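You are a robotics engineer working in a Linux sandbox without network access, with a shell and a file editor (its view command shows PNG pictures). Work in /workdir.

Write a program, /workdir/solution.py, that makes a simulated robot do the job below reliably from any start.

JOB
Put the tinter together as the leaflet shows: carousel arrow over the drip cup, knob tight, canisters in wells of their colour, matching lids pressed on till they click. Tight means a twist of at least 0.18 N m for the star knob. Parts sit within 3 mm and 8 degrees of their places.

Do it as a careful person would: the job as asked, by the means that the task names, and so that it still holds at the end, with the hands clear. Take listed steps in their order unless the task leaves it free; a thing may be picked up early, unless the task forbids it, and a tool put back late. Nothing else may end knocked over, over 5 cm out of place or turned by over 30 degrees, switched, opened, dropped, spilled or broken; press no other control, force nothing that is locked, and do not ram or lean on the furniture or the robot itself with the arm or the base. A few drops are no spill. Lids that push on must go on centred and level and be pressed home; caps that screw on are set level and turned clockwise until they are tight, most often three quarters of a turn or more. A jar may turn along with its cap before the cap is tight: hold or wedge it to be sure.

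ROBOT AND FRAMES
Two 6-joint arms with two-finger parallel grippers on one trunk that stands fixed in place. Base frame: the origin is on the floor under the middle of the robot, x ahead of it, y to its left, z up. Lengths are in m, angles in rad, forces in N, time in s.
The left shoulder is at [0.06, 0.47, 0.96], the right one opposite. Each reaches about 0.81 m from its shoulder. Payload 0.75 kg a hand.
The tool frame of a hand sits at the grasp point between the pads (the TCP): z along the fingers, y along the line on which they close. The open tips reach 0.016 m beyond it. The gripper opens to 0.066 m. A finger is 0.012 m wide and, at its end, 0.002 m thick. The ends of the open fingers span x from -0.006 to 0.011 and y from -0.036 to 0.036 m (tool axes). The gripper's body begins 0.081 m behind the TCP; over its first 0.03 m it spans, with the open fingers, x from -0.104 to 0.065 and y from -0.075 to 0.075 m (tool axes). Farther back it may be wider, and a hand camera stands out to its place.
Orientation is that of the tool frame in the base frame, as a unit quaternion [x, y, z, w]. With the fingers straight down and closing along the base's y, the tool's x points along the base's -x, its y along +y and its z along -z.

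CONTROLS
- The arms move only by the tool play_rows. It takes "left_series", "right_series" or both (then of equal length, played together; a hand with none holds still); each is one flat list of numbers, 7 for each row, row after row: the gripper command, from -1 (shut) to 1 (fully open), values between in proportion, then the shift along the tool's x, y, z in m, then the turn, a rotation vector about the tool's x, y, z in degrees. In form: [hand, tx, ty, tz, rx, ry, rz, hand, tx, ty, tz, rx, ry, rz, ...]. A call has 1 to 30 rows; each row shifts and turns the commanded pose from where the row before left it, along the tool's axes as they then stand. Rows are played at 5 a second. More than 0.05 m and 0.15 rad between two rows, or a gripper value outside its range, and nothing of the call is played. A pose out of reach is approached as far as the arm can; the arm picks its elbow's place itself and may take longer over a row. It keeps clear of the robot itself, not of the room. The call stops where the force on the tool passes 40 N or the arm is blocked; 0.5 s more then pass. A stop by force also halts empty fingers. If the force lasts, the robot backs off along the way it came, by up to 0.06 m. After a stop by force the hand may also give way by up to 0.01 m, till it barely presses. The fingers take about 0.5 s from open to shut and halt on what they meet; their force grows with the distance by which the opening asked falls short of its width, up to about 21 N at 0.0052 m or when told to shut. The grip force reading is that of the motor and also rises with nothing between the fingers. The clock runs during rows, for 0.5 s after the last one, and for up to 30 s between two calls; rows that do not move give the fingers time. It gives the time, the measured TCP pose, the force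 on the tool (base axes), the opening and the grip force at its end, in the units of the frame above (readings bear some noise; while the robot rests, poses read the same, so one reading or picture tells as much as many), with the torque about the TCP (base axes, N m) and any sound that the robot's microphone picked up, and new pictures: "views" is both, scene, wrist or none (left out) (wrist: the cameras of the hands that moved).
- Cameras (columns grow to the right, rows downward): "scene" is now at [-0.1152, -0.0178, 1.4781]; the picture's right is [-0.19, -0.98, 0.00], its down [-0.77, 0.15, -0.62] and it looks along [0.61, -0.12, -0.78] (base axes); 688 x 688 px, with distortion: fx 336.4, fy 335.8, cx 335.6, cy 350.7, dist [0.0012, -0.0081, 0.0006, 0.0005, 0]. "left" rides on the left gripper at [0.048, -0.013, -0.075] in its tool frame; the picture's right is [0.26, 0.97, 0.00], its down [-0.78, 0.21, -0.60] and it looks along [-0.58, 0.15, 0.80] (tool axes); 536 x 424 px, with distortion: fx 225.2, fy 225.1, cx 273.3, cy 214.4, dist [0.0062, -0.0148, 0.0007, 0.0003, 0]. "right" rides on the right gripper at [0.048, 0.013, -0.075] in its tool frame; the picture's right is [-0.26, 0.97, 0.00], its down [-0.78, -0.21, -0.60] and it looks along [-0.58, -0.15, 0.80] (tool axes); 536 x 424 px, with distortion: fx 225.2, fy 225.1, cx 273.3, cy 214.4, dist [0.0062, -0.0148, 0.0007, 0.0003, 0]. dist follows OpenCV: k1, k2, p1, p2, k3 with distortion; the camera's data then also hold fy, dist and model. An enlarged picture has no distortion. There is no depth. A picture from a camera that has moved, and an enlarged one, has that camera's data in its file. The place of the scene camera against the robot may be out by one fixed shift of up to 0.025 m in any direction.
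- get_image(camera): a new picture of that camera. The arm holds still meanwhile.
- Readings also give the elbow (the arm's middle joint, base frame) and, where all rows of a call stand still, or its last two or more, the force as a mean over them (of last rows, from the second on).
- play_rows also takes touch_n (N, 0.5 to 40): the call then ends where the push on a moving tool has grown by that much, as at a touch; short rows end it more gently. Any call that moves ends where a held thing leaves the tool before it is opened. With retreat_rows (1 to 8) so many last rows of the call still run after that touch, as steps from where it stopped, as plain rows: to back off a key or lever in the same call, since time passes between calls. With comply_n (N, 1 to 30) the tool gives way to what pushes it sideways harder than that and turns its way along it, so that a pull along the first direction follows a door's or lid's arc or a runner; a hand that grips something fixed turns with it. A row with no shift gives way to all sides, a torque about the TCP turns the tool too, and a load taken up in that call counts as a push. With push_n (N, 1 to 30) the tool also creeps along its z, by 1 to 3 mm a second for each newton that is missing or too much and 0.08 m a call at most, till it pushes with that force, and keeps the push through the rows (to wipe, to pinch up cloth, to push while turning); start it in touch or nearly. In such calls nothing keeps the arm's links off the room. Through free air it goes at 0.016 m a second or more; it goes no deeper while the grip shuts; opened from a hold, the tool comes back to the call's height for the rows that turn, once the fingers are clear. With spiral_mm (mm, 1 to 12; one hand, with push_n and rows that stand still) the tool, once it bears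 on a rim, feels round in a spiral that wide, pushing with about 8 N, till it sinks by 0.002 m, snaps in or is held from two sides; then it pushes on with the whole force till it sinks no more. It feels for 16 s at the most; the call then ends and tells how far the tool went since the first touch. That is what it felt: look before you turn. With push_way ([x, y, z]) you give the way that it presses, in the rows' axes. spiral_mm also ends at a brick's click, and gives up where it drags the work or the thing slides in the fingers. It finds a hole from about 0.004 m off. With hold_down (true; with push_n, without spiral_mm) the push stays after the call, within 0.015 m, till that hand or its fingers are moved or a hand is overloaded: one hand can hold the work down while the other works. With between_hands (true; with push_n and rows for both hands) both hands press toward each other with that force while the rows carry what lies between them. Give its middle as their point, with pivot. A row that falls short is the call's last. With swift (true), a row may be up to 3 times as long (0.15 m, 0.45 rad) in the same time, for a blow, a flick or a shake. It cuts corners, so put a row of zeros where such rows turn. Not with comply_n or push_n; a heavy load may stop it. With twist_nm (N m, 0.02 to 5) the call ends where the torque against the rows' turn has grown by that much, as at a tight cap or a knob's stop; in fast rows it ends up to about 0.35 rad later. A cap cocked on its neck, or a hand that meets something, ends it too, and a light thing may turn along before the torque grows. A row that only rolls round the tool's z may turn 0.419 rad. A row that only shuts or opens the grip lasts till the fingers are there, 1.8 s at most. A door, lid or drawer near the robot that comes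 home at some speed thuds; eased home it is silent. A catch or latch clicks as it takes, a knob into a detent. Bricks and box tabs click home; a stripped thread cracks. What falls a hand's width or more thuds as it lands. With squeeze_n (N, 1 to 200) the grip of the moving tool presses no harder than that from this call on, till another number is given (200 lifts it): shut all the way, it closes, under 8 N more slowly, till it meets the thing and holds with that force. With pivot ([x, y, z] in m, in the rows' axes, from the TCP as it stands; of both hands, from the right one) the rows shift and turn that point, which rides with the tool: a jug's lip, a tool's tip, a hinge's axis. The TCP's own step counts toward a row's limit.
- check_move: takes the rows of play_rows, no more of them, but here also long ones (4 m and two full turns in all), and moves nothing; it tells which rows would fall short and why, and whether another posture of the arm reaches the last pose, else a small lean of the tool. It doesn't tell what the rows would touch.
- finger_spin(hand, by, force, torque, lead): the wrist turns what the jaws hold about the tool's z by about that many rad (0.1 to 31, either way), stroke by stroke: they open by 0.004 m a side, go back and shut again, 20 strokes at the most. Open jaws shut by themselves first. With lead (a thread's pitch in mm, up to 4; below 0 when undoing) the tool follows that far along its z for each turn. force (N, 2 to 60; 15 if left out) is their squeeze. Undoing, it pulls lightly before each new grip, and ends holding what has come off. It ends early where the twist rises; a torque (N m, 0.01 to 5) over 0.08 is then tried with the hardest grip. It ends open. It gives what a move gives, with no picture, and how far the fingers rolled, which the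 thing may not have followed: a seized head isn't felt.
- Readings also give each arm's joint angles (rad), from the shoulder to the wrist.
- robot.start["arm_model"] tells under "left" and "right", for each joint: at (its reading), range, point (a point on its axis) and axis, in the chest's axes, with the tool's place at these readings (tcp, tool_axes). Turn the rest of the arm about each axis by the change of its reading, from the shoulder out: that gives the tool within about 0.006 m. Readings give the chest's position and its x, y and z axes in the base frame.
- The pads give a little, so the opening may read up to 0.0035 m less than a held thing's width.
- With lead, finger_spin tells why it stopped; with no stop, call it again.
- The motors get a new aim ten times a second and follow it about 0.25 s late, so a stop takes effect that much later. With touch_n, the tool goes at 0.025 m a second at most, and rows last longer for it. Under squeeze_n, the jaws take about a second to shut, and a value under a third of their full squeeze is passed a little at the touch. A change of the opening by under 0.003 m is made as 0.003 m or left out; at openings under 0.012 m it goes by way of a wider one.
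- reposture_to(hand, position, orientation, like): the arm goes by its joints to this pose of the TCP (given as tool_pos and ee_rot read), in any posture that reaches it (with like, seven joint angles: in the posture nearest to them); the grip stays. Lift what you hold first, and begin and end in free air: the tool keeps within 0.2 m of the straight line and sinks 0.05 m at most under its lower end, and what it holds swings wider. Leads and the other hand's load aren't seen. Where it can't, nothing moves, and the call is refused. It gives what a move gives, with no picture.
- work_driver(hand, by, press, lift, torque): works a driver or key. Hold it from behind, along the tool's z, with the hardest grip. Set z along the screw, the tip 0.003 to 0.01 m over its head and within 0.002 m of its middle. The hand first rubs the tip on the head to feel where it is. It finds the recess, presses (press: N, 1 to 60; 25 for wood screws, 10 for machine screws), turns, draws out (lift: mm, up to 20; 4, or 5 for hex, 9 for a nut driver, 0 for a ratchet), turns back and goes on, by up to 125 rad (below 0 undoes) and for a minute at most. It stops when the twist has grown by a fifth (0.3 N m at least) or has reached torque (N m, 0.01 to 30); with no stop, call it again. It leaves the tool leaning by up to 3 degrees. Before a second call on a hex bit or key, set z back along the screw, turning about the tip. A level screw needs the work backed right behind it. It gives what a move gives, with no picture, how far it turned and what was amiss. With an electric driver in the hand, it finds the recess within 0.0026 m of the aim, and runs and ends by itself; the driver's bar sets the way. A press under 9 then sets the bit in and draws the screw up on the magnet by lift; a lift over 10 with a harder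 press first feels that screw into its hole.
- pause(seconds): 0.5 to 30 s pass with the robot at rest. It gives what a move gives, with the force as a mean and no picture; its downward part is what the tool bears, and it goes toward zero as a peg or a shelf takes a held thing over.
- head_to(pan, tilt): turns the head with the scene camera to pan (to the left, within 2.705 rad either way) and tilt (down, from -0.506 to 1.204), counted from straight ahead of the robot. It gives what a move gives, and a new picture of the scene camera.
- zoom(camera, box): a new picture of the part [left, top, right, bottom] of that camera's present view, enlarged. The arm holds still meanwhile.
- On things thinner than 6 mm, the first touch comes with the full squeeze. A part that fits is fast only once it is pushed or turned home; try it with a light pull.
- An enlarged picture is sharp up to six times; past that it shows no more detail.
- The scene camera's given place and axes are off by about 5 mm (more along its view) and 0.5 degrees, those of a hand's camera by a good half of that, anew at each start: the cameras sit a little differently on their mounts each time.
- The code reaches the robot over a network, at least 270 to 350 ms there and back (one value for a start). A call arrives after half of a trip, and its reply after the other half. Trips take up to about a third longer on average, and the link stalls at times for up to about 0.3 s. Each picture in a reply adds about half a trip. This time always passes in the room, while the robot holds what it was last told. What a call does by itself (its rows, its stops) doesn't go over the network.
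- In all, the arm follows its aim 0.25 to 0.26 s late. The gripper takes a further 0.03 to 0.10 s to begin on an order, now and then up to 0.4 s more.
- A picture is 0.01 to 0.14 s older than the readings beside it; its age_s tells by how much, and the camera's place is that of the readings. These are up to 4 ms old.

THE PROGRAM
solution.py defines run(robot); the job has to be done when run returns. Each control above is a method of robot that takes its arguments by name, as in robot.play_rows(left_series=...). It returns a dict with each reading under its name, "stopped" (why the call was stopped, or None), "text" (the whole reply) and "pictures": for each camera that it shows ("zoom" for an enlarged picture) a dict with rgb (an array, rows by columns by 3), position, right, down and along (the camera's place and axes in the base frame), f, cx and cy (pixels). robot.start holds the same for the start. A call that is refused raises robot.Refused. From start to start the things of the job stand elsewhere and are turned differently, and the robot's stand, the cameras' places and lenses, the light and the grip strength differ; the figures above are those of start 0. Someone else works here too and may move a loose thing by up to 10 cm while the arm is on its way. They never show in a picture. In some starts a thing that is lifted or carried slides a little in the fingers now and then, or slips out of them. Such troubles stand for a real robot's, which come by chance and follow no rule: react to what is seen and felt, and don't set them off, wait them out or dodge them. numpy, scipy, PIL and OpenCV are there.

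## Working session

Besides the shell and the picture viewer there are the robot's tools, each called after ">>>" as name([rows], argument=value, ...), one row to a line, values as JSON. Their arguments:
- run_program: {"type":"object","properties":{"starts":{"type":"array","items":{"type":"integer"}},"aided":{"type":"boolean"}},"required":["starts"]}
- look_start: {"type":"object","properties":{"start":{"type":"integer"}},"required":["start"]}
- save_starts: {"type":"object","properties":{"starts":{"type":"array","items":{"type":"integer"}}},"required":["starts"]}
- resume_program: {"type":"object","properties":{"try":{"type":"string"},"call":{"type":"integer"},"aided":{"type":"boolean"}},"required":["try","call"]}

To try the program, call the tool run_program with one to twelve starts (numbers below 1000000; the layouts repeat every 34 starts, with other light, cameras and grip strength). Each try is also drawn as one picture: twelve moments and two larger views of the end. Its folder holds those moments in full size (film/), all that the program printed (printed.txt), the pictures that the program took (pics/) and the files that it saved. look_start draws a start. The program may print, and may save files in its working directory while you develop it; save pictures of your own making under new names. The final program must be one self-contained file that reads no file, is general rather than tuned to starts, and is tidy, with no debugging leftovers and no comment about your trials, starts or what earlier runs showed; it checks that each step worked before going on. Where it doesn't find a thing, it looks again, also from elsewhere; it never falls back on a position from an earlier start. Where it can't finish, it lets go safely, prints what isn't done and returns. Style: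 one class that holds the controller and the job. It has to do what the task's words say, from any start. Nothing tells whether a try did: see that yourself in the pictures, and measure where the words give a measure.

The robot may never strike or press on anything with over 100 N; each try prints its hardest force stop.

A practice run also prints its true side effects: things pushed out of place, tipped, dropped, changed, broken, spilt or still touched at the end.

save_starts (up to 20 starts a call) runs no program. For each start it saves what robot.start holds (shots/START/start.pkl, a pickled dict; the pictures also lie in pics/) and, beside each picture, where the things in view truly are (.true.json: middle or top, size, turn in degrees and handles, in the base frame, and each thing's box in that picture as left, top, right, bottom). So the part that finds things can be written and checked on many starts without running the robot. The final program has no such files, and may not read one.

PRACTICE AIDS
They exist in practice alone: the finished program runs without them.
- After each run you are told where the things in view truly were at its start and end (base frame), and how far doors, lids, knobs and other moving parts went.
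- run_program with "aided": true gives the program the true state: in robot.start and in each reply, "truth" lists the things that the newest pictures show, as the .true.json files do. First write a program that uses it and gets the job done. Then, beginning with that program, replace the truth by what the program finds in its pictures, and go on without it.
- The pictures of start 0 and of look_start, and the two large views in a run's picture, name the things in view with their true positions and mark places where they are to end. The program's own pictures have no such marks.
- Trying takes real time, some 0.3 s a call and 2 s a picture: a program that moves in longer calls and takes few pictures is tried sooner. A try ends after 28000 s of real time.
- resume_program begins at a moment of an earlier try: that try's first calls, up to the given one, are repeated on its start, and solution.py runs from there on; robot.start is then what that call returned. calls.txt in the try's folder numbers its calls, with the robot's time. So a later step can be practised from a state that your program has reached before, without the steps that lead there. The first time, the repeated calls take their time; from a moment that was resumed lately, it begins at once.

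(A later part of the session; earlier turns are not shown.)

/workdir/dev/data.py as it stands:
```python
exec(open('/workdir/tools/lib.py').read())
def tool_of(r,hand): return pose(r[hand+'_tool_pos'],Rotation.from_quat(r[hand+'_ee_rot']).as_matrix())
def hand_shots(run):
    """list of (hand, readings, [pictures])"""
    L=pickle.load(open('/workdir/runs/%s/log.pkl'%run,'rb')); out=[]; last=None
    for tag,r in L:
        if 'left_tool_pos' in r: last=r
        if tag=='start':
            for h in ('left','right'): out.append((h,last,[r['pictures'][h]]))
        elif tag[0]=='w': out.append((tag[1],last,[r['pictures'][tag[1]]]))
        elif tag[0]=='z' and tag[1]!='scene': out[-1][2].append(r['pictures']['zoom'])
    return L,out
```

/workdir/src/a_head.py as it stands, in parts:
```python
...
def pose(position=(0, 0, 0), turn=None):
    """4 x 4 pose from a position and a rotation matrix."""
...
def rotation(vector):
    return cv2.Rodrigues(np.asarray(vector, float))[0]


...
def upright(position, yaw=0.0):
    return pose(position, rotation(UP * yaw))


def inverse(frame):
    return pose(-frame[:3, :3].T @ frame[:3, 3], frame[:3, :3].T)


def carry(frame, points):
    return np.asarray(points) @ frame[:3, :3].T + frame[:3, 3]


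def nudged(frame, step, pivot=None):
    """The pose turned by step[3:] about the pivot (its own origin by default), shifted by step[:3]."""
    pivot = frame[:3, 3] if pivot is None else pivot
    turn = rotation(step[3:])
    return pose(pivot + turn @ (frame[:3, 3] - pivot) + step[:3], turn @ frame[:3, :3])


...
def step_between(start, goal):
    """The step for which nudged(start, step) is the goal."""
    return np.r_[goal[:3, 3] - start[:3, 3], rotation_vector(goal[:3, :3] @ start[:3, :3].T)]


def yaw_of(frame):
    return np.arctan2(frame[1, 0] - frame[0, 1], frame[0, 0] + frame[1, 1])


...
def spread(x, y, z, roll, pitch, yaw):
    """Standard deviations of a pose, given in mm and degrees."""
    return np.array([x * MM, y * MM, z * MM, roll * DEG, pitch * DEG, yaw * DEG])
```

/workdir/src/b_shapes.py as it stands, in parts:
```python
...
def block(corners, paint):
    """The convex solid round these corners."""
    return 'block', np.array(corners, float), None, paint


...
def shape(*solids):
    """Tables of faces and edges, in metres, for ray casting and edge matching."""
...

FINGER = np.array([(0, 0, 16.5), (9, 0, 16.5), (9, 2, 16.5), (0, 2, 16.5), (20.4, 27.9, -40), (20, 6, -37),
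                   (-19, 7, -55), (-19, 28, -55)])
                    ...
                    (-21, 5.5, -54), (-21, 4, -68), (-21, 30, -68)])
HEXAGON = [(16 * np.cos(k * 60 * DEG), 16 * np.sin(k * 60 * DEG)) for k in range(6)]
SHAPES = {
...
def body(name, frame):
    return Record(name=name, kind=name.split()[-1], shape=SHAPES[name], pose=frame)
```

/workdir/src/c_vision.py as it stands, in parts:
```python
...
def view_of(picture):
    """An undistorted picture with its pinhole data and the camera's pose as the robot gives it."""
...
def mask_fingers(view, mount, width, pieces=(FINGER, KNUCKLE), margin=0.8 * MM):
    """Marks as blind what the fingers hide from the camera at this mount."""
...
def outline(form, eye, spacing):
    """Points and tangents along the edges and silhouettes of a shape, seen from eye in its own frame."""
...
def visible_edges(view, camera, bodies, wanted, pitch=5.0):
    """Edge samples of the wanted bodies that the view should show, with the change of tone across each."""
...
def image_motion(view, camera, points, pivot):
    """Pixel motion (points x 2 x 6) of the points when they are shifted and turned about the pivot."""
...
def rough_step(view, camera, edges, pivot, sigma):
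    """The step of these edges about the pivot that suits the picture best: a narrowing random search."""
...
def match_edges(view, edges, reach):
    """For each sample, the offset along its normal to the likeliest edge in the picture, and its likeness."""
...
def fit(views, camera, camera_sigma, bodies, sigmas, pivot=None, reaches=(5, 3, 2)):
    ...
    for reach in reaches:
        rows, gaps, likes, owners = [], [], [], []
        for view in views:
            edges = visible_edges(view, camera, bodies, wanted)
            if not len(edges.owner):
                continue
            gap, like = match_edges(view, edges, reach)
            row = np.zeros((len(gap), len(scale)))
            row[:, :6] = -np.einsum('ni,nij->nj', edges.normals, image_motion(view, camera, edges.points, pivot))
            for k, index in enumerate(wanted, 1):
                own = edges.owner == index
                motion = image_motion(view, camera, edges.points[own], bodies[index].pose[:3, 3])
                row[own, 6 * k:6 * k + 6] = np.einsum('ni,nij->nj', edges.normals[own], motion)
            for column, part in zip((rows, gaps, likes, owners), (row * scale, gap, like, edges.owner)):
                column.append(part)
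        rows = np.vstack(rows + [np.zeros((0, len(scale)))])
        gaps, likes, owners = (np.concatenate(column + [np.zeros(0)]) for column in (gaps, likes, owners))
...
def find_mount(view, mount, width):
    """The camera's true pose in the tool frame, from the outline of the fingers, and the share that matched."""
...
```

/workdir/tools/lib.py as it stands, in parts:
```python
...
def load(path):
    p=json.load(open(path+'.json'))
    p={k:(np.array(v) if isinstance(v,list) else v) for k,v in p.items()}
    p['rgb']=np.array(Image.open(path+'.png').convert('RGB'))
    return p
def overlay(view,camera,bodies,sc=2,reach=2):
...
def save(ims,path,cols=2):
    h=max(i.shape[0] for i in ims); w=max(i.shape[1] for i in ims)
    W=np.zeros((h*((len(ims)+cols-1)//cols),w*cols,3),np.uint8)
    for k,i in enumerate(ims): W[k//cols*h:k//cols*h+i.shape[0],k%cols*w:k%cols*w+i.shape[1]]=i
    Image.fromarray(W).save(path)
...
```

View /tmp/o.png

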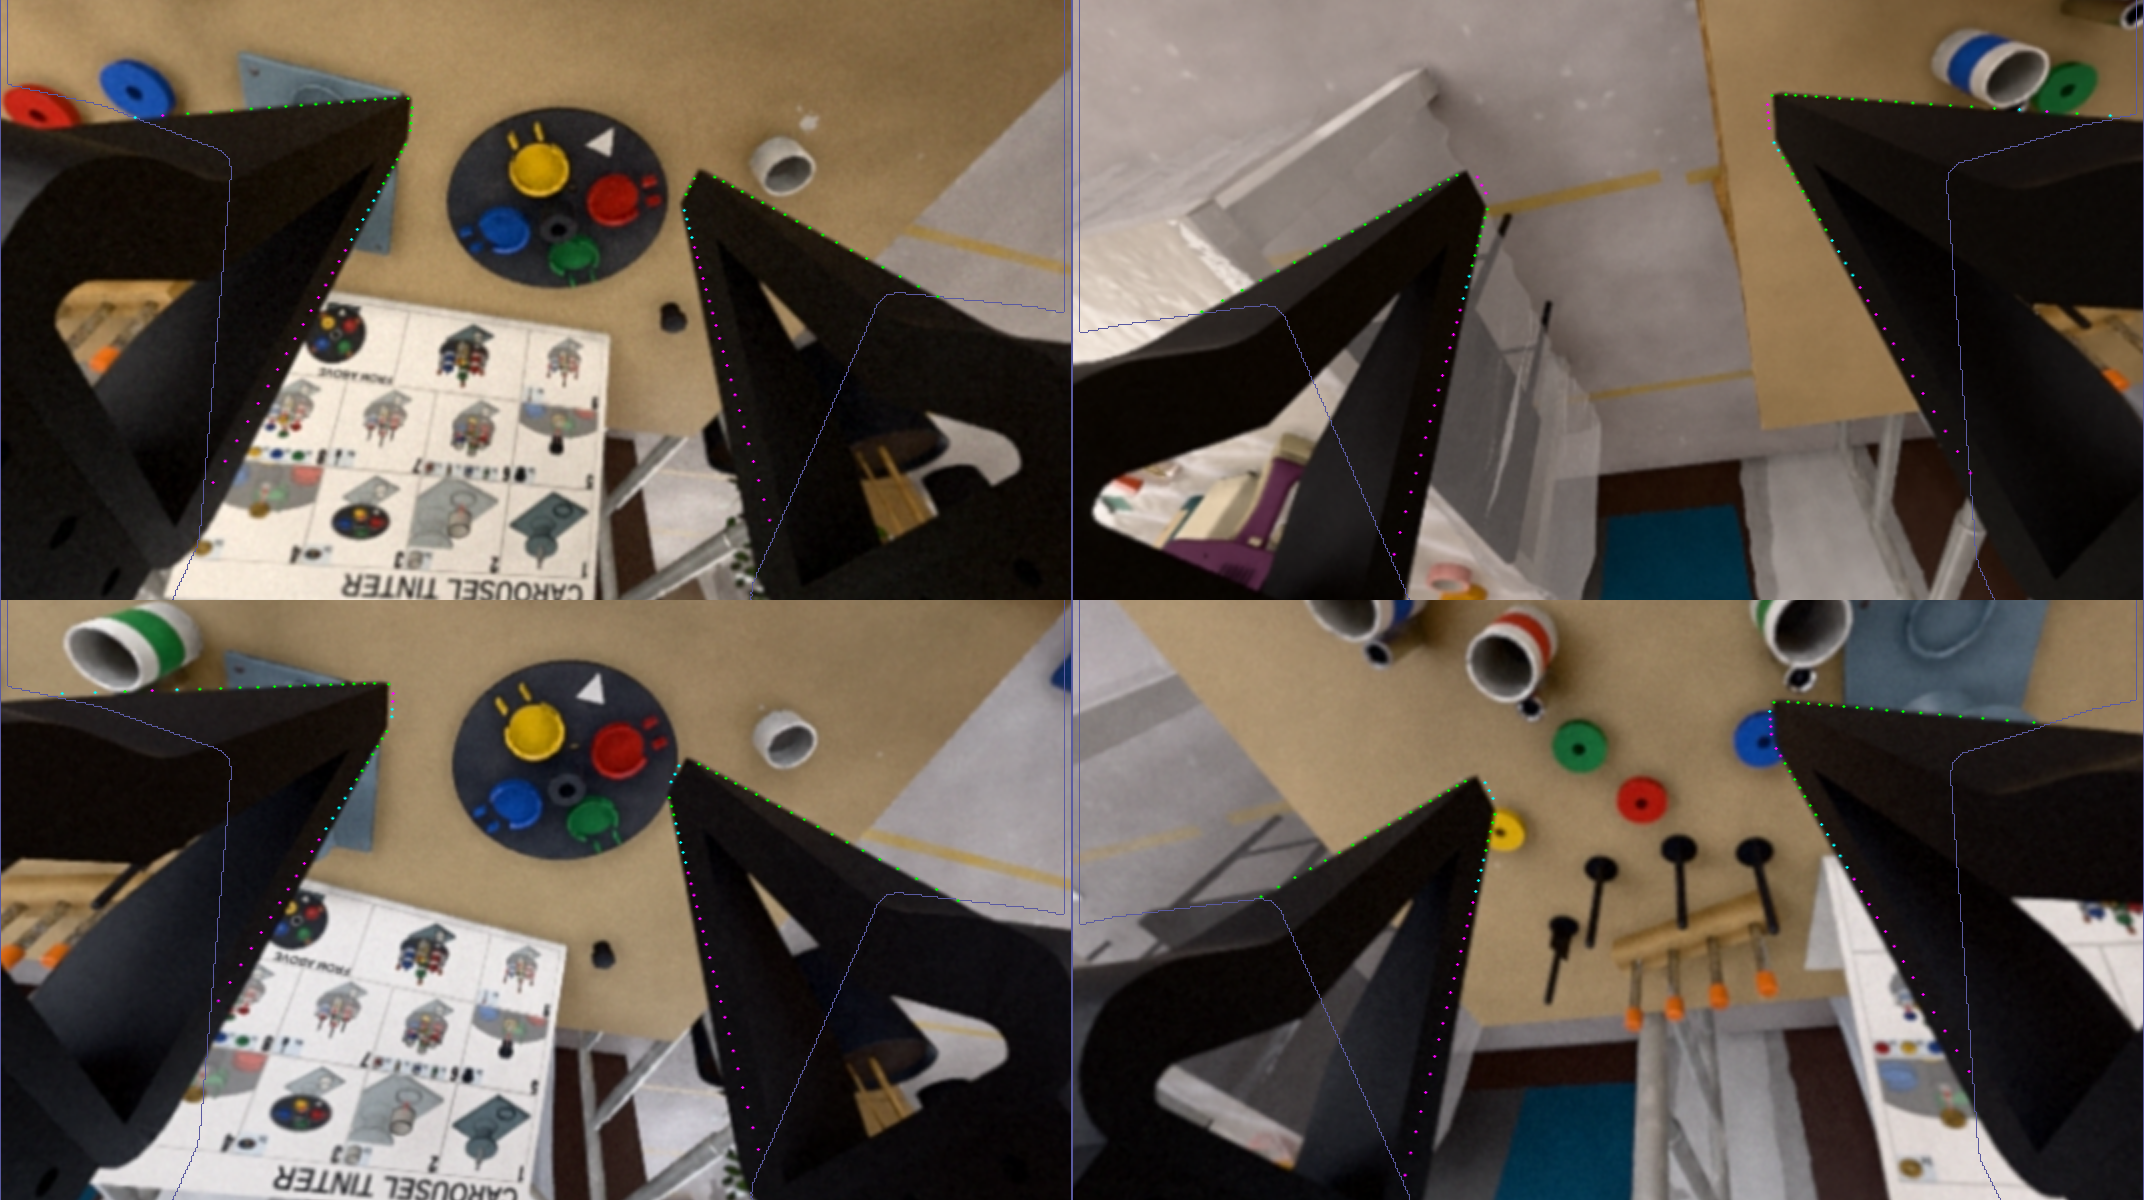

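```bash
cd /workdir && cat > dev/bundle.py <<'EOF'
exec(open('/workdir/dev/data.py').read())
from scipy.spatial import cKDTree
def bundle(D,build,free,cams,shots,bodies,bsig,reaches=(4,3,2,2),psig=2.0,verbose=True,pitch=4.0):
    """cams: list of Record(pose,start,sigma,pivot); shots: list of (view,camindex,bodylist(indices),offset pose or None)"""
    D0=dict(D); nP=len(free); nC=len(cams); wanted=list(bsig)
    scale=np.concatenate([np.full(nP,psig)]+[c.sigma for c in cams]+[bsig[i] for i in wanted])
    bstart={i:bodies[i].pose.copy() for i in wanted}
    state=np.zeros(len(scale))
    for c in cams: state[nP+6*cams.index(c):nP+6*cams.index(c)+6]=0
    for reach in reaches:
        S=build(D); pert=[]
        for k in free:
            E=dict(D); E[k]+=0.1; F=build(E)
            pert.append({n:F[n] for n in F if not (np.array_equal(F[n].faces,S[n].faces) and np.array_equal(F[n].lines,S[n].lines))})
        for b in bodies: b.shape=S.get(b.name,b.shape)
        H=np.eye(len(scale)); g=-state.copy(); tot=0; good=0; ss=0; blocks=[]
        for view,ci,bl in shots:
            cam=cams[ci]; bs=[bodies[i] for i in bl]
            e=visible_edges(view,cam.pose,bs,range(len(bs)),pitch)
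            if not len(e.owner): continue
            gap,like=match_edges(view,e,reach)
            row=np.zeros((len(gap),len(scale)))
            row[:,nP+6*ci:nP+6*ci+6]=-np.einsum('ni,nij->nj',e.normals,image_motion(view,cam.pose,e.points,cam.start[:3,3]))
            for j,i in enumerate(bl):
                own=np.flatnonzero(e.owner==j)
                if not len(own): continue
                b=bodies[i]; mo=np.einsum('ni,nij->nj',e.normals[own],image_motion(view,cam.pose,e.points[own],b.pose[:3,3]))
                if i in bsig:
                    k=nP+6*nC+6*wanted.index(i); row[own,k:k+6]=mo
                eye=carry(inverse(b.pose),cam.pose[:3,3])
                sp=pitch*np.linalg.norm(carry(inverse(cam.pose)@b.pose,b.shape.middle))/view.focal[0]
                for k,F in enumerate(pert):
                    if b.name in F:
                        p,t=outline(F[b.name],eye,sp); dd,nn=cKDTree(p).query(e.local[own])
                        d=p[nn]-e.local[own]; d-=t[nn]*np.sum(d*t[nn],1)[:,None]
                        d[np.linalg.norm(d,axis=1)>0.3*MM]=0
                        row[own,k]=np.sum(mo[:,:3]*(d@b.pose[:3,:3].T),1)/0.1
            blocks.append(((row*scale).astype(np.float32),gap,like))
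        rows=np.vstack([b[0] for b in blocks]); gaps=np.concatenate([b[1] for b in blocks]); likes=np.concatenate([b[2] for b in blocks])
        step=np.zeros(len(scale))
        for width in np.geomspace(reach,max(0.25*reach,0.6),4):
            w=likes*(likes>0.15)/(1+((gaps-rows@step)/width)**2)**2
            H=(rows.T*w)@rows+np.eye(len(scale)); step=np.linalg.solve(H,rows.T@(w*gaps)-state)
        state+=step; mv=state*scale
        for k,n in enumerate(free): D[n]=D0[n]+mv[k]
        for k,c in enumerate(cams): c.pose=nudged(c.start,mv[nP+6*k:nP+6*k+6])
        for k,i in enumerate(wanted): bodies[i].pose=nudged(bstart[i],mv[nP+6*nC+6*k:nP+6*nC+6*k+6])
        r=gaps-rows@step
        if verbose: print('reach',reach,'n',len(r),'good',np.mean((abs(r)<1)&(likes>.25)).round(3),'med',np.median(abs(r[likes>.25])).round(3))
    S=build(D)
    for b in bodies: b.shape=S.get(b.name,b.shape)
    sd=np.sqrt(np.diag(np.linalg.inv(H)))*scale
    if verbose: print(', '.join('%s=%.2f(%.2f)'%(n,D[n],sd[k]) for k,n in enumerate(free)))
    return D
EOF
cat > /tmp/t.py <<'EOF'
exec(open('/workdir/dev/bundle.py').read())
D=dict(x0=-1,x1=8,zt=17.5,y0=0,y1=2,ax=19.4,ay=27.9,bx=-21,by=5.0,cx=19,cy=5)
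def build(D):
    d=Record(**D)
    F=np.array([(d.x0,d.y0,d.zt),(d.x1,d.y0,d.zt),(d.x1,d.y1,d.zt),(d.x0,d.y1,d.zt),(d.ax,d.ay,-39),(d.cx,d.cy,-36),(d.bx,d.by,-54),(d.bx,28,-54)])
    return {'finger':shape(block(F,'black')),'other finger':shape(block(F*[1,-1,1],'black'))}
aloft = pose([0, 0, 2], rotation([np.pi, 0, 0]))
cams=[];shots=[];bodies=[];tags=[]
def add(pic,T,w,ci=None):
    v=view_of(pic); M=inverse(T)@v.given
    if ci is None:
        cams.append(Record(pose=aloft@M,start=aloft@M,sigma=spread(1.7,1.7,1.7,.17,.17,.17))); ci=len(cams)-1
    mask_fingers(v,M,w,[KNUCKLE],3*MM)
    for name, side in (('finger', 1), ('other finger', -1)): bodies.append(body(name, aloft @ pose([0, side * w / 2, 0])))
    shots.append((v,ci,[len(bodies)-2,len(bodies)-1])); return ci
for s in range(34):
    st=pickle.load(open('/workdir/shots/%d/start.pkl'%s,'rb'))
    for h in ('left','right'): add(st['pictures'][h],tool_of(st,h),st[h+'_gripper_width'])
for run in ('006_start6','006_start40'):
    L,S=hand_shots(run)
    for part in (S[-10:-5],S[-5:-1]):
        ci=None
        for h,r,ps in part: ci=add(ps[0],tool_of(r,h),r[h+'_gripper_width'],ci)
    for h,r,ps in S:
        print(h,(inverse(tool_of(r,h))@view_of(ps[0]).given)[:3,3]*1000,r[h+'_joint angles'])
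    
bundle(D,build,list(D),cams,shots,bodies,{},reaches=(12,8,6,4,3,2,2),psig=3)
a=np.array([step_between(c.start,c.pose) for c in cams]); print(a[0:68:2].mean(0)*1000,a[1:68:2].mean(0)*1000,a.std(0)*1000)
save([overlay(v,cams[ci].pose,[bodies[i] for i in bl],2)[200:800] for v,ci,bl in [shots[0],shots[1],shots[-2],shots[-5]]],'/tmp/o.png',2)
EOF
python /tmp/t.py | cut -c1-150 | tail -45
```

```text
left [ 47.8352 -12.5999 -74.3987] [0.593, 0.489, 0.0, 1.756, 2.553, -0.531, 1.044]
left [ 48.3067 -12.3683 -74.7214] [0.201, 0.325, 0.0, 2.286, 1.822, 0.682, 0.674]
left [ 47.9878 -12.7645 -74.7853] [0.291, 0.375, 0.0, 2.077, 2.492, -0.433, 1.196]
left [ 48.0947 -12.6222 -74.2614] [0.141, 0.693, 0.0, 1.475, 2.639, -0.607, 0.939]
left [ 47.9885 -12.5454 -74.5422] [0.215, 0.469, 0.0, 2.22, 0.728, -0.644, 2.777]
left [ 47.7368 -12.7937 -74.96  ] [0.412, 0.108, 0.0, 2.37, 2.402, -0.536, 1.559]
left [ 48.1205 -12.6707 -74.4933] [0.574, 0.213, 0.0, 2.353, 2.065, -0.4, 1.716]
left [ 48.1449 -12.7405 -74.6693] [0.574, 0.213, 0.0, 2.351, 2.061, -0.394, 1.723]
left [ 48.2802 -12.4731 -74.5936] [0.574, 0.213, 0.0, 2.351, 2.058, -0.394, 1.73]
left [ 48.0724 -12.394  -74.658 ] [0.574, 0.213, 0.0, 2.349, 2.079, -0.396, 1.714]
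left [ 48.4697 -12.9437 -74.4674] [0.574, 0.213, 0.0, 2.349, 2.063, -0.394, 1.721]
right [ 47.787   12.1893 -73.3349] [-0.377, -0.065, 0.0, 2.567, 0.96, 0.497, 1.415]
right [ 47.7216  12.2155 -73.2459] [-0.377, -0.065, 0.0, 2.569, 0.974, 0.494, 1.407]
right [ 47.5576  12.171  -73.3698] [-0.377, -0.065, 0.0, 2.571, 0.976, 0.489, 1.398]
right [ 47.5142  12.1719 -73.3508] [-0.375, -0.063, 0.0, 2.571, 0.96, 0.489, 1.414]
right [ 47.5693  12.3158 -72.94  ] [-0.375, -0.063, 0.0, 2.571, 0.96, 0.494, 1.414]
left [ 48.6171 -12.8912 -74.5446] [0.908, 0.311, 0.0, 1.337, 0.002, 1.517, 0.902]
right [ 47.7771  12.8066 -73.2958] [0.686, 0.044, 0.0, 1.445, 0.0, 1.672, 0.682]
right [ 48.0258  13.059  -72.9065] [0.344, 0.073, 0.0, 1.92, 0.569, 0.754, 2.084]
right [ 47.3417  13.0384 -72.4296] [0.559, 0.293, 0.0, 2.0, 0.794, 0.452, 1.916]
right [ 47.5285  13.101  -73.4748] [0.063, 0.25, 0.0, 2.356, 1.531, 0.845, 0.702]
right [ 47.9733  12.7295 -73.5674] [0.552, 0.422, 0.0, 1.806, 2.45, -0.497, 1.089]
right [ 47.5807  12.7129 -73.6685] [0.588, 0.4, 0.0, 2.068, 1.14, -0.56, 2.396]
right [ 47.0167  12.1279 -72.5029] [0.403, 0.716, 0.0, 1.309, 1.963, -0.529, 1.457]
right [ 47.9997  13.3729 -73.4279] [0.642, 0.761, 0.0, 1.063, 0.653, 0.798, 2.14]
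right [ 47.4316  12.7855 -73.2035] [0.899, 0.766, 0.0, 1.066, 2.492, -0.771, 0.988]
right [ 47.8876  13.3914 -73.3075] [0.803, 0.681, 0.0, 1.272, 0.304, 0.763, 2.546]
right [ 47.4187  13.0347 -74.1567] [0.89, 0.506, 0.0, 1.981, 0.637, -0.606, 2.724]
left [ 48.0582 -12.8236 -74.7631] [0.593, 0.49, 0.0, 1.756, 2.55, -0.529, 1.051]
left [ 47.762  -13.3949 -75.0884] [0.349, 0.513, 0.0, 1.815, 0.873, 0.506, 1.728]
left [ 47.4522 -12.0607 -74.8363] [0.197, 0.325, 0.0, 2.279, 1.798, 0.684, 0.689]
left [ 47.8264 -12.9484 -74.3932] [0.291, 0.375, 0.0, 2.077, 2.494, -0.433, 1.196]
left [ 48.7305 -12.6016 -75.1883] [0.141, 0.696, 0.0, 1.468, 2.649, -0.613, 0.927]
left [ 48.4899 -12.3484 -74.9493] [0.216, 0.469, 0.0, 2.218, 0.74, -0.642, 2.768]
left [ 47.6201 -12.9944 -74.4746] [0.415, 0.108, 0.0, 2.37, 2.407, -0.539, 1.559]
left [ 48.2276 -12.8407 -74.6157] [0.572, 0.211, 0.0, 2.353, 2.061, -0.398, 1.728]
left [ 47.79   -12.861  -74.4863] [0.574, 0.211, 0.0, 2.353, 2.054, -0.398, 1.73]
left [ 48.2049 -12.8811 -74.6451] [0.574, 0.213, 0.0, 2.351, 2.068, -0.398, 1.723]
left [ 48.4168 -12.7906 -75.0259] [0.574, 0.215, 0.0, 2.349, 2.061, -0.398, 1.723]
left [ 47.8926 -12.7692 -74.5473] [0.574, 0.215, 0.0, 2.349, 2.053, -0.4, 1.735]
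right [ 47.8769  12.7298 -73.2318] [-0.379, -0.065, 0.0, 2.569, 0.974, 0.494, 1.403]
right [ 47.9832  12.7883 -73.2586] [-0.377, -0.063, 0.0, 2.569, 0.965, 0.499, 1.405]
right [ 47.7561  12.9329 -73.3321] [-0.377, -0.061, 0.0, 2.571, 0.97, 0.492, 1.405]
right [ 47.8442  12.956  -73.308 ] [-0.377, -0.061, 0.0, 2.571, 0.974, 0.492, 1.403]
right [ 47.862   12.9657 -73.1686] [-0.377, -0.061, 0.0, 2.571, 0.974, 0.49, 1.403]Traceback (most recent call last):
  File "/tmp/t.py", line 27, in <module>
    bundle(D,build,list(D),cams,shots,bodies,{},reaches=(12,8,6,4,3,2,2),psig=3)
    ~~~~~~^^^^^^^^^^^^^^^^^^^^^^^^^^^^^^^^^^^^^^^^^^^^^^^^^^^^^^^^^^^^^^^^^^^^^^
  File "<string>", line 9, in bundle
ValueError: The truth value of an array with more than one element is ambiguous. Use a.any() or a.all()
```

View /tmp/o.png

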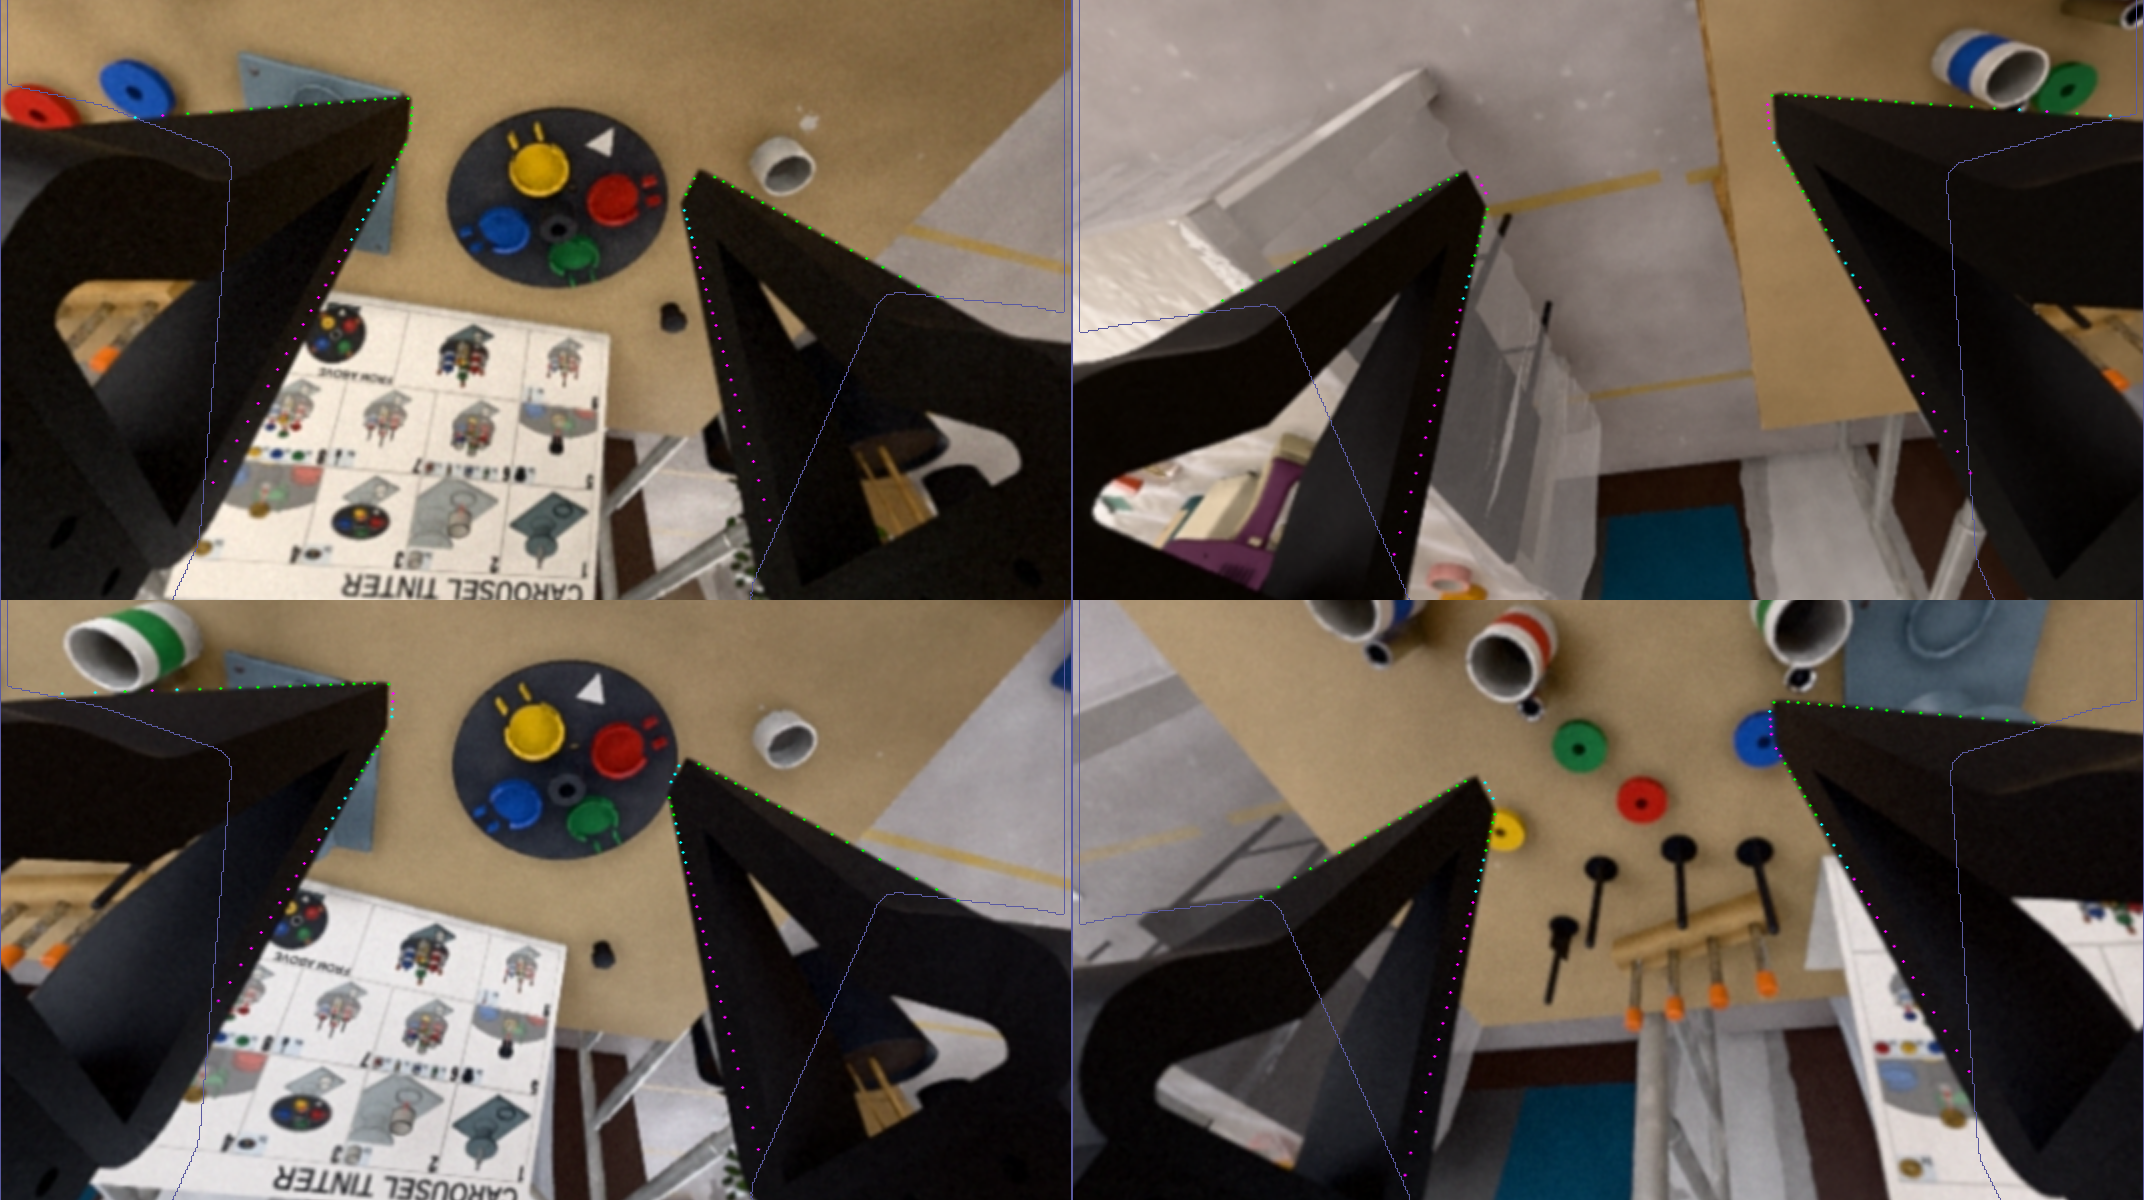

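```bash
cd /workdir && sed -i '/for c in cams: state\[nP/d' dev/bundle.py && sed -i '/for h,r,ps in S:$/,+1d' /tmp/t.py && time python /tmp/t.py | cut -c1-250 | tail -45
```

```text
reach 12 n 10219 good 0.855 med 0.13
reach 8 n 10334 good 0.888 med 0.112
reach 6 n 10418 good 0.891 med 0.106
reach 4 n 10421 good 0.896 med 0.102
reach 3 n 10413 good 0.896 med 0.101
reach 2 n 10413 good 0.899 med 0.102
reach 2 n 10422 good 0.903 med 0.101
x0=-1.04(0.04), x1=8.86(0.07), zt=16.94(0.12), y0=0.10(0.04), y1=1.93(0.14), ax=20.22(0.07), ay=25.72(0.10), bx=-26.23(0.15), by=6.98(0.06), cx=19.00(3.00), cy=5.43(0.21)
[ 0.1053 -0.3083 -0.911  -0.7321  0.0588 -0.1781] [ 0.3611  0.5284  0.5384 -0.3494  0.052  -0.6435] [2.2734 1.668  2.5404 1.7004 1.3608 2.0384]
real	0m20.227s
user	0m20.203s
sys	0m1.070s
```

```bash
cd /workdir && python - <<'EOF'
s=open('src/b_shapes.py').read()
a=s.index('FINGER = np.array'); b=s.index('HEXAGON =')
s=s[:a]+'''FINGER = np.array([(-1, 0, 16.8), (8.9, 0, 16.8), (8.9, 2, 16.8), (-1, 2, 16.8), (20.2, 25.7, -39), (19, 5.4, -36),
                   (-26.2, 7, -54), (-26.2, 28, -54)])
KNUCKLE = np.array([(19, 5, -36), (20.2, 26, -39), (28, 27, -46), (28, 5, -46), (28, 29, -68), (28, 4, -68),
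                    (-26.2, 6.5, -54), (-26.2, 4, -68), (-26.2, 29, -68)])
'''+s[b:]
open('src/b_shapes.py','w').write(s)
EOF
cat > /tmp/t.py <<'EOF'
exec(open('/workdir/dev/bundle.py').read())
x=pickle.load(open('/tmp/s6.pkl','rb'))
print(type(x),len(x)); print(x[0]); 
for b in x[1]: print(b[0] if isinstance(b,tuple) else b, b[1][:3,3], yaw_of(b[1])/DEG)
L,S=hand_shots('006_start6')
print(L[3][1].keys())
EOF
python /tmp/t.py; ls shots/6/pics; grep -c . runs/006_start6/printed.txt
```

```text
<class 'tuple'> 2
[[-0.0041 -0.8314  0.5557 -0.1008]
 [-1.      0.0043 -0.0011 -0.0058]
 [-0.0015 -0.5557 -0.8314  1.4852]
 [ 0.      0.      0.      1.    ]]
cup [0.3835 0.4012 0.74  ] -87.00000469813816
carousel [0.5149 0.2294 0.74  ] -8.757205894185114
spacer [0.4829 0.3937 0.74  ] -111.00000002220803
red canister [ 0.3237 -0.2439  0.74  ] 5.715711153021184
stirrer [ 0.6049 -0.1405  0.74  ] -36.00000317881609
plunger [ 0.7203 -0.2278  0.746 ] -103.00000302836816
yellow canister [ 0.3458 -0.0838  0.74  ] -8.53814463685035
stirrer [ 0.6061 -0.255   0.74  ] 4.000021519639536
plunger [ 0.7089 -0.2765  0.746 ] -102.99999970895597
blue canister [ 0.4336 -0.3412  0.74  ] 34.598332247750804
stirrer [ 0.6078 -0.3179  0.74  ] 2.9999983305577707
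plunger [ 0.6975 -0.3252  0.746 ] -103.00000163094535
green canister [ 0.4355 -0.1779  0.74  ] 10.752012155282008
stirrer [ 0.6216 -0.392   0.74  ] -17.99996791219886
plunger [ 0.686  -0.3738  0.746 ] -103.00000006830528
knob [0.6345 0.4449 0.74  ] -92.04718194172509
base [ 0.5345 -0.01    0.74  ] -3.161000129855417e-05
blue lid [ 0.528  -0.1443  0.74  ] -12.051469323588638
red lid [ 0.5296 -0.2375  0.74  ] -19.84139349693618
green lid [ 0.5391 -0.3221  0.74  ] -25.978743429617996
yellow lid [ 0.5045 -0.4302  0.74  ] -34.774580195332355
dict_keys(['stopped', 'text', 'taken', 'truth', 'pictures'])
000_left.json
000_left.png
000_left.true.json
000_right.json
000_right.png
000_right.true.json
000_scene.json
000_scene.png
000_scene.true.json
34
```

```bash
cd /workdir && cp /tmp/s6.pkl dev/s6.pkl && cat > /tmp/t.py <<'EOF'
exec(open('/workdir/dev/bundle.py').read())
x=pickle.load(open('dev/s6.pkl','rb'))
bodies=[body(n,p) for n,p in x[1]]
pl=np.mean([b.pose[:3,3] for b in bodies if b.name=='plunger'],0)
bodies.append(body('rack',upright([pl[0],pl[1],0.74],-13*DEG)))
L,S=hand_shots('006_start6')
mount={}
for h in ('left','right'):
    r=[s for s in S if s[0]==h][0]; v=view_of(r[2][0]); M=inverse(tool_of(r[1],h))@v.given
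    M2,sup=find_mount(v,M,r[1][h+'_gripper_width']); mount[h]=(M,M2); print(h,step_between(M,M2),sup)
out=[];ims=[]
for h,r,ps in S:
    T=tool_of(r,h); w=r[h+'_gripper_width']; vs=[view_of(p) for p in ps]
    for v in vs: mask_fingers(v,mount[h][1],w)
    T=vs[0].given@inverse(mount[h][0])
    cam=T@mount[h][1]; t0=time.time()
    e=visible_edges(vs[0],cam,bodies,range(len(bodies)))
    st=rough_step(vs[0],cam,e,T[:3,3],spread(6,6,6,2.5,2.5,2.5))
    cam2=inverse(nudged(np.eye(4),st,T[:3,3]))@cam; t1=time.time()
    cam2,dbt=fit(vs[:1],cam2,spread(5,5,5,2,2,2),bodies,dict.fromkeys(range(len(bodies)),np.zeros(6)),T[:3,3],(8,5,3,2))
    T2=cam2@inverse(mount[h][1]); d=step_between(T,T2)
    n=sum(b.seen for b in bodies); sup=sum(b.seen*b.support for b in bodies)/max(n,1)
    print(h[0],np.delete(r[h+'_joint angles'],2).round(2),'d mm',(d[:3]*1000).round(1),'deg',(d[3:]/DEG).round(1),'tool',(T[:3,:3].T@d[3:]/DEG).round(1),n,round(sup,2),'%.1f %.1f'%(t1-t0,time.time()-t1))
    out.append((h,r[h+'_joint angles'],T,T2,cam2,vs)); ims.append(overlay(vs[0],cam2,bodies,1))
pickle.dump((bodies,mount,out),open('dev/fit6.pkl','wb'))
save(ims[:20],'/tmp/o.png',4)
EOF
python /tmp/t.py
```

```text
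left [ 0.0011 -0.002  -0.0034  0.002  -0.0003 -0.0017] 0.7346938775510204
right [-0.0018  0.0009  0.0014 -0.0004  0.     -0.0004] 0.8679245283018868
l [0.93 0.42 1.16 0.   1.58 0.93] d mm [0.9 2.8 2.5] deg [-1.   2.   1.3] tool [ 1.   2.1 -1.2] 387 0.58 0.2 0.4
r [0.68 0.02 1.46 0.   1.68 0.68] d mm [-2.   1.8  2.6] deg [2.7 2.3 1.7] tool [-2.6  2.2 -1.8] 607 0.81 0.2 0.3
r [0.34 0.08 1.92 0.57 0.76 2.08] d mm [ 3.  -4.1  5.8] deg [ 2.3 -0.4 -0.4] tool [0.4 2.2 0.8] 662 0.68 0.1 0.2
r [0.56 0.29 2.   0.8  0.46 1.91] d mm [ 5.4 -6.   4.6] deg [ 1.8  0.2 -1.3] tool [0.  1.6 1.6] 556 0.58 0.1 0.1
r [0.06 0.25 2.35 1.52 0.85 0.71] d mm [10.  -8.1  6.4] deg [ 1.1 -1.7 -2.6] tool [-2.8  1.7  0.5] 610 0.6 0.1 0.2
r [ 0.55  0.42  1.81  2.45 -0.49  1.09] d mm [ -0.6 -10.   -0.9] deg [ 1.2  1.3 -1.2] tool [ 0.4 -1.4  1.7] 458 0.47 0.1 0.1
r [ 0.59  0.4   2.06  1.15 -0.56  2.39] d mm [  1.6 -16.4  -2.4] deg [-0.5  1.2 -2.4] tool [-2.3 -1.3  0.8] 568 0.6 0.1 0.2
r [ 0.4   0.72  1.31  1.96 -0.53  1.46] d mm [  1.8 -14.4  -5. ] deg [ 0.9  1.6 -1.1] tool [-0.5 -1.7  1.1] 176 0.65 0.1 0.1
r [0.64 0.76 1.07 0.65 0.79 2.14] d mm [ 4.7 -5.8  6.5] deg [ 2.3  0.1 -0.2] tool [0.4 2.2 0.6] 630 0.53 0.1 0.1
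r [ 0.9   0.77  1.07  2.49 -0.77  0.99] d mm [ 3.1 -8.7 -2.3] deg [ 0.3  2.4 -0.1] tool [ 0.6 -2.2  0.7] 457 0.51 0.1 0.1
r [0.8  0.68 1.27 0.3  0.76 2.55] d mm [ 3.4 -4.9  4.2] deg [ 2.   1.3 -0.2] tool [1.6 1.5 1.1] 465 0.48 0.1 0.1
r [ 0.89  0.5   1.98  0.64 -0.6   2.72] d mm [  8.8 -16.3  -0.7] deg [-0.7  0.4 -2.8] tool [-2.7 -0.7  0.7] 668 0.5 0.1 0.2
l [ 0.59  0.49  1.76  2.55 -0.53  1.04] d mm [ 2.7  3.9 -0.9] deg [-2.   0.7  2.3] tool [-0.6 -0.7 -3. ] 451 0.51 0.1 0.1
l [0.2  0.32 2.29 1.82 0.68 0.67] d mm [7.7 6.1 3.2] deg [-1.8  0.8  2.5] tool [ 1.1  1.2 -2.7] 706 0.54 0.1 0.2
l [ 0.29  0.38  2.08  2.49 -0.43  1.2 ] d mm [1.6 2.5 0. ] deg [-1.1  0.3  2.7] tool [ 0.3 -0.7 -2.8] 288 0.61 0.1 0.1
l [ 0.14  0.69  1.48  2.64 -0.61  0.94] d mm [ 2.8  2.8 -6.1] deg [-2.7  1.6  1.9] tool [-0.7 -2.6 -2.5] 126 0.56 0.1 0.1
l [ 0.22  0.47  2.22  0.73 -0.64  2.78] d mm [-3.1  9.  -4.1] deg [-2.  -0.3  2.8] tool [ 1.3 -0.3 -3.2] 88 0.47 0.1 0.1
l [ 0.41  0.11  2.37  2.4  -0.54  1.56] d mm [0.8 1.4 0.6] deg [-1.4  0.8  2.8] tool [ 0.4 -1.4 -2.8] 254 0.65 0.1 0.1
l [ 0.57  0.21  2.35  2.06 -0.4   1.72] d mm [ 0.7  2.8 -0.2] deg [-1.3  0.8  2.9] tool [ 0.4 -1.1 -3.1] 364 0.38 0.1 0.1
l [ 0.57  0.21  2.35  2.06 -0.39  1.72] d mm [ 0.9  2.8 -0.2] deg [-1.3  1.   3. ] tool [ 0.5 -1.3 -3.1] 376 0.37 0.1 0.2
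l [ 0.57  0.21  2.35  2.06 -0.39  1.73] d mm [ 0.2  3.7 -1.1] deg [-1.4  0.3  2.9] tool [ 0.2 -0.5 -3.2] 384 0.38 0.1 0.1
l [ 0.57  0.21  2.35  2.08 -0.4   1.71] d mm [ 0.7  3.2 -0.5] deg [-1.4  0.6  2.9] tool [ 0.3 -0.8 -3.2] 401 0.42 0.1 0.1
l [ 0.57  0.21  2.35  2.06 -0.39  1.72] d mm [ 1.   2.7 -0.2] deg [-1.3  1.   3. ] tool [ 0.5 -1.3 -3.1] 424 0.41 0.1 0.1
r [-0.38 -0.06  2.57  0.96  0.5   1.42] d mm [ 1.9 -6.5  2.5] deg [ 0.3 -1.5 -1.8] tool [-1.3  1.5  1.3] 97 0.53 0.0 0.0
r [-0.38 -0.06  2.57  0.97  0.49  1.41] d mm [ 3.8 -6.2 -0.6] deg [ 1.  -1.7 -1.3] tool [-0.7  2.   1.1] 102 0.55 0.1 0.0
r [-0.38 -0.06  2.57  0.98  0.49  1.4 ] d mm [ 2.9 -6.   3. ] deg [ 0.1 -1.1 -1.7] tool [-1.2  1.   1.3] 91 0.52 0.1 0.1
r [-0.38 -0.06  2.57  0.96  0.49  1.41] d mm [ 3.2 -6.   2.8] deg [ 0.2 -1.1 -1.7] tool [-1.2  1.1  1.3] 84 0.57 0.1 0.0
r [-0.38 -0.06  2.57  0.96  0.49  1.41] d mm [ 3.3 -5.5  3.5] deg [ 0.  -0.8 -1.7] tool [-1.2  0.8  1.3] 84 0.5 0.1 0.1
```

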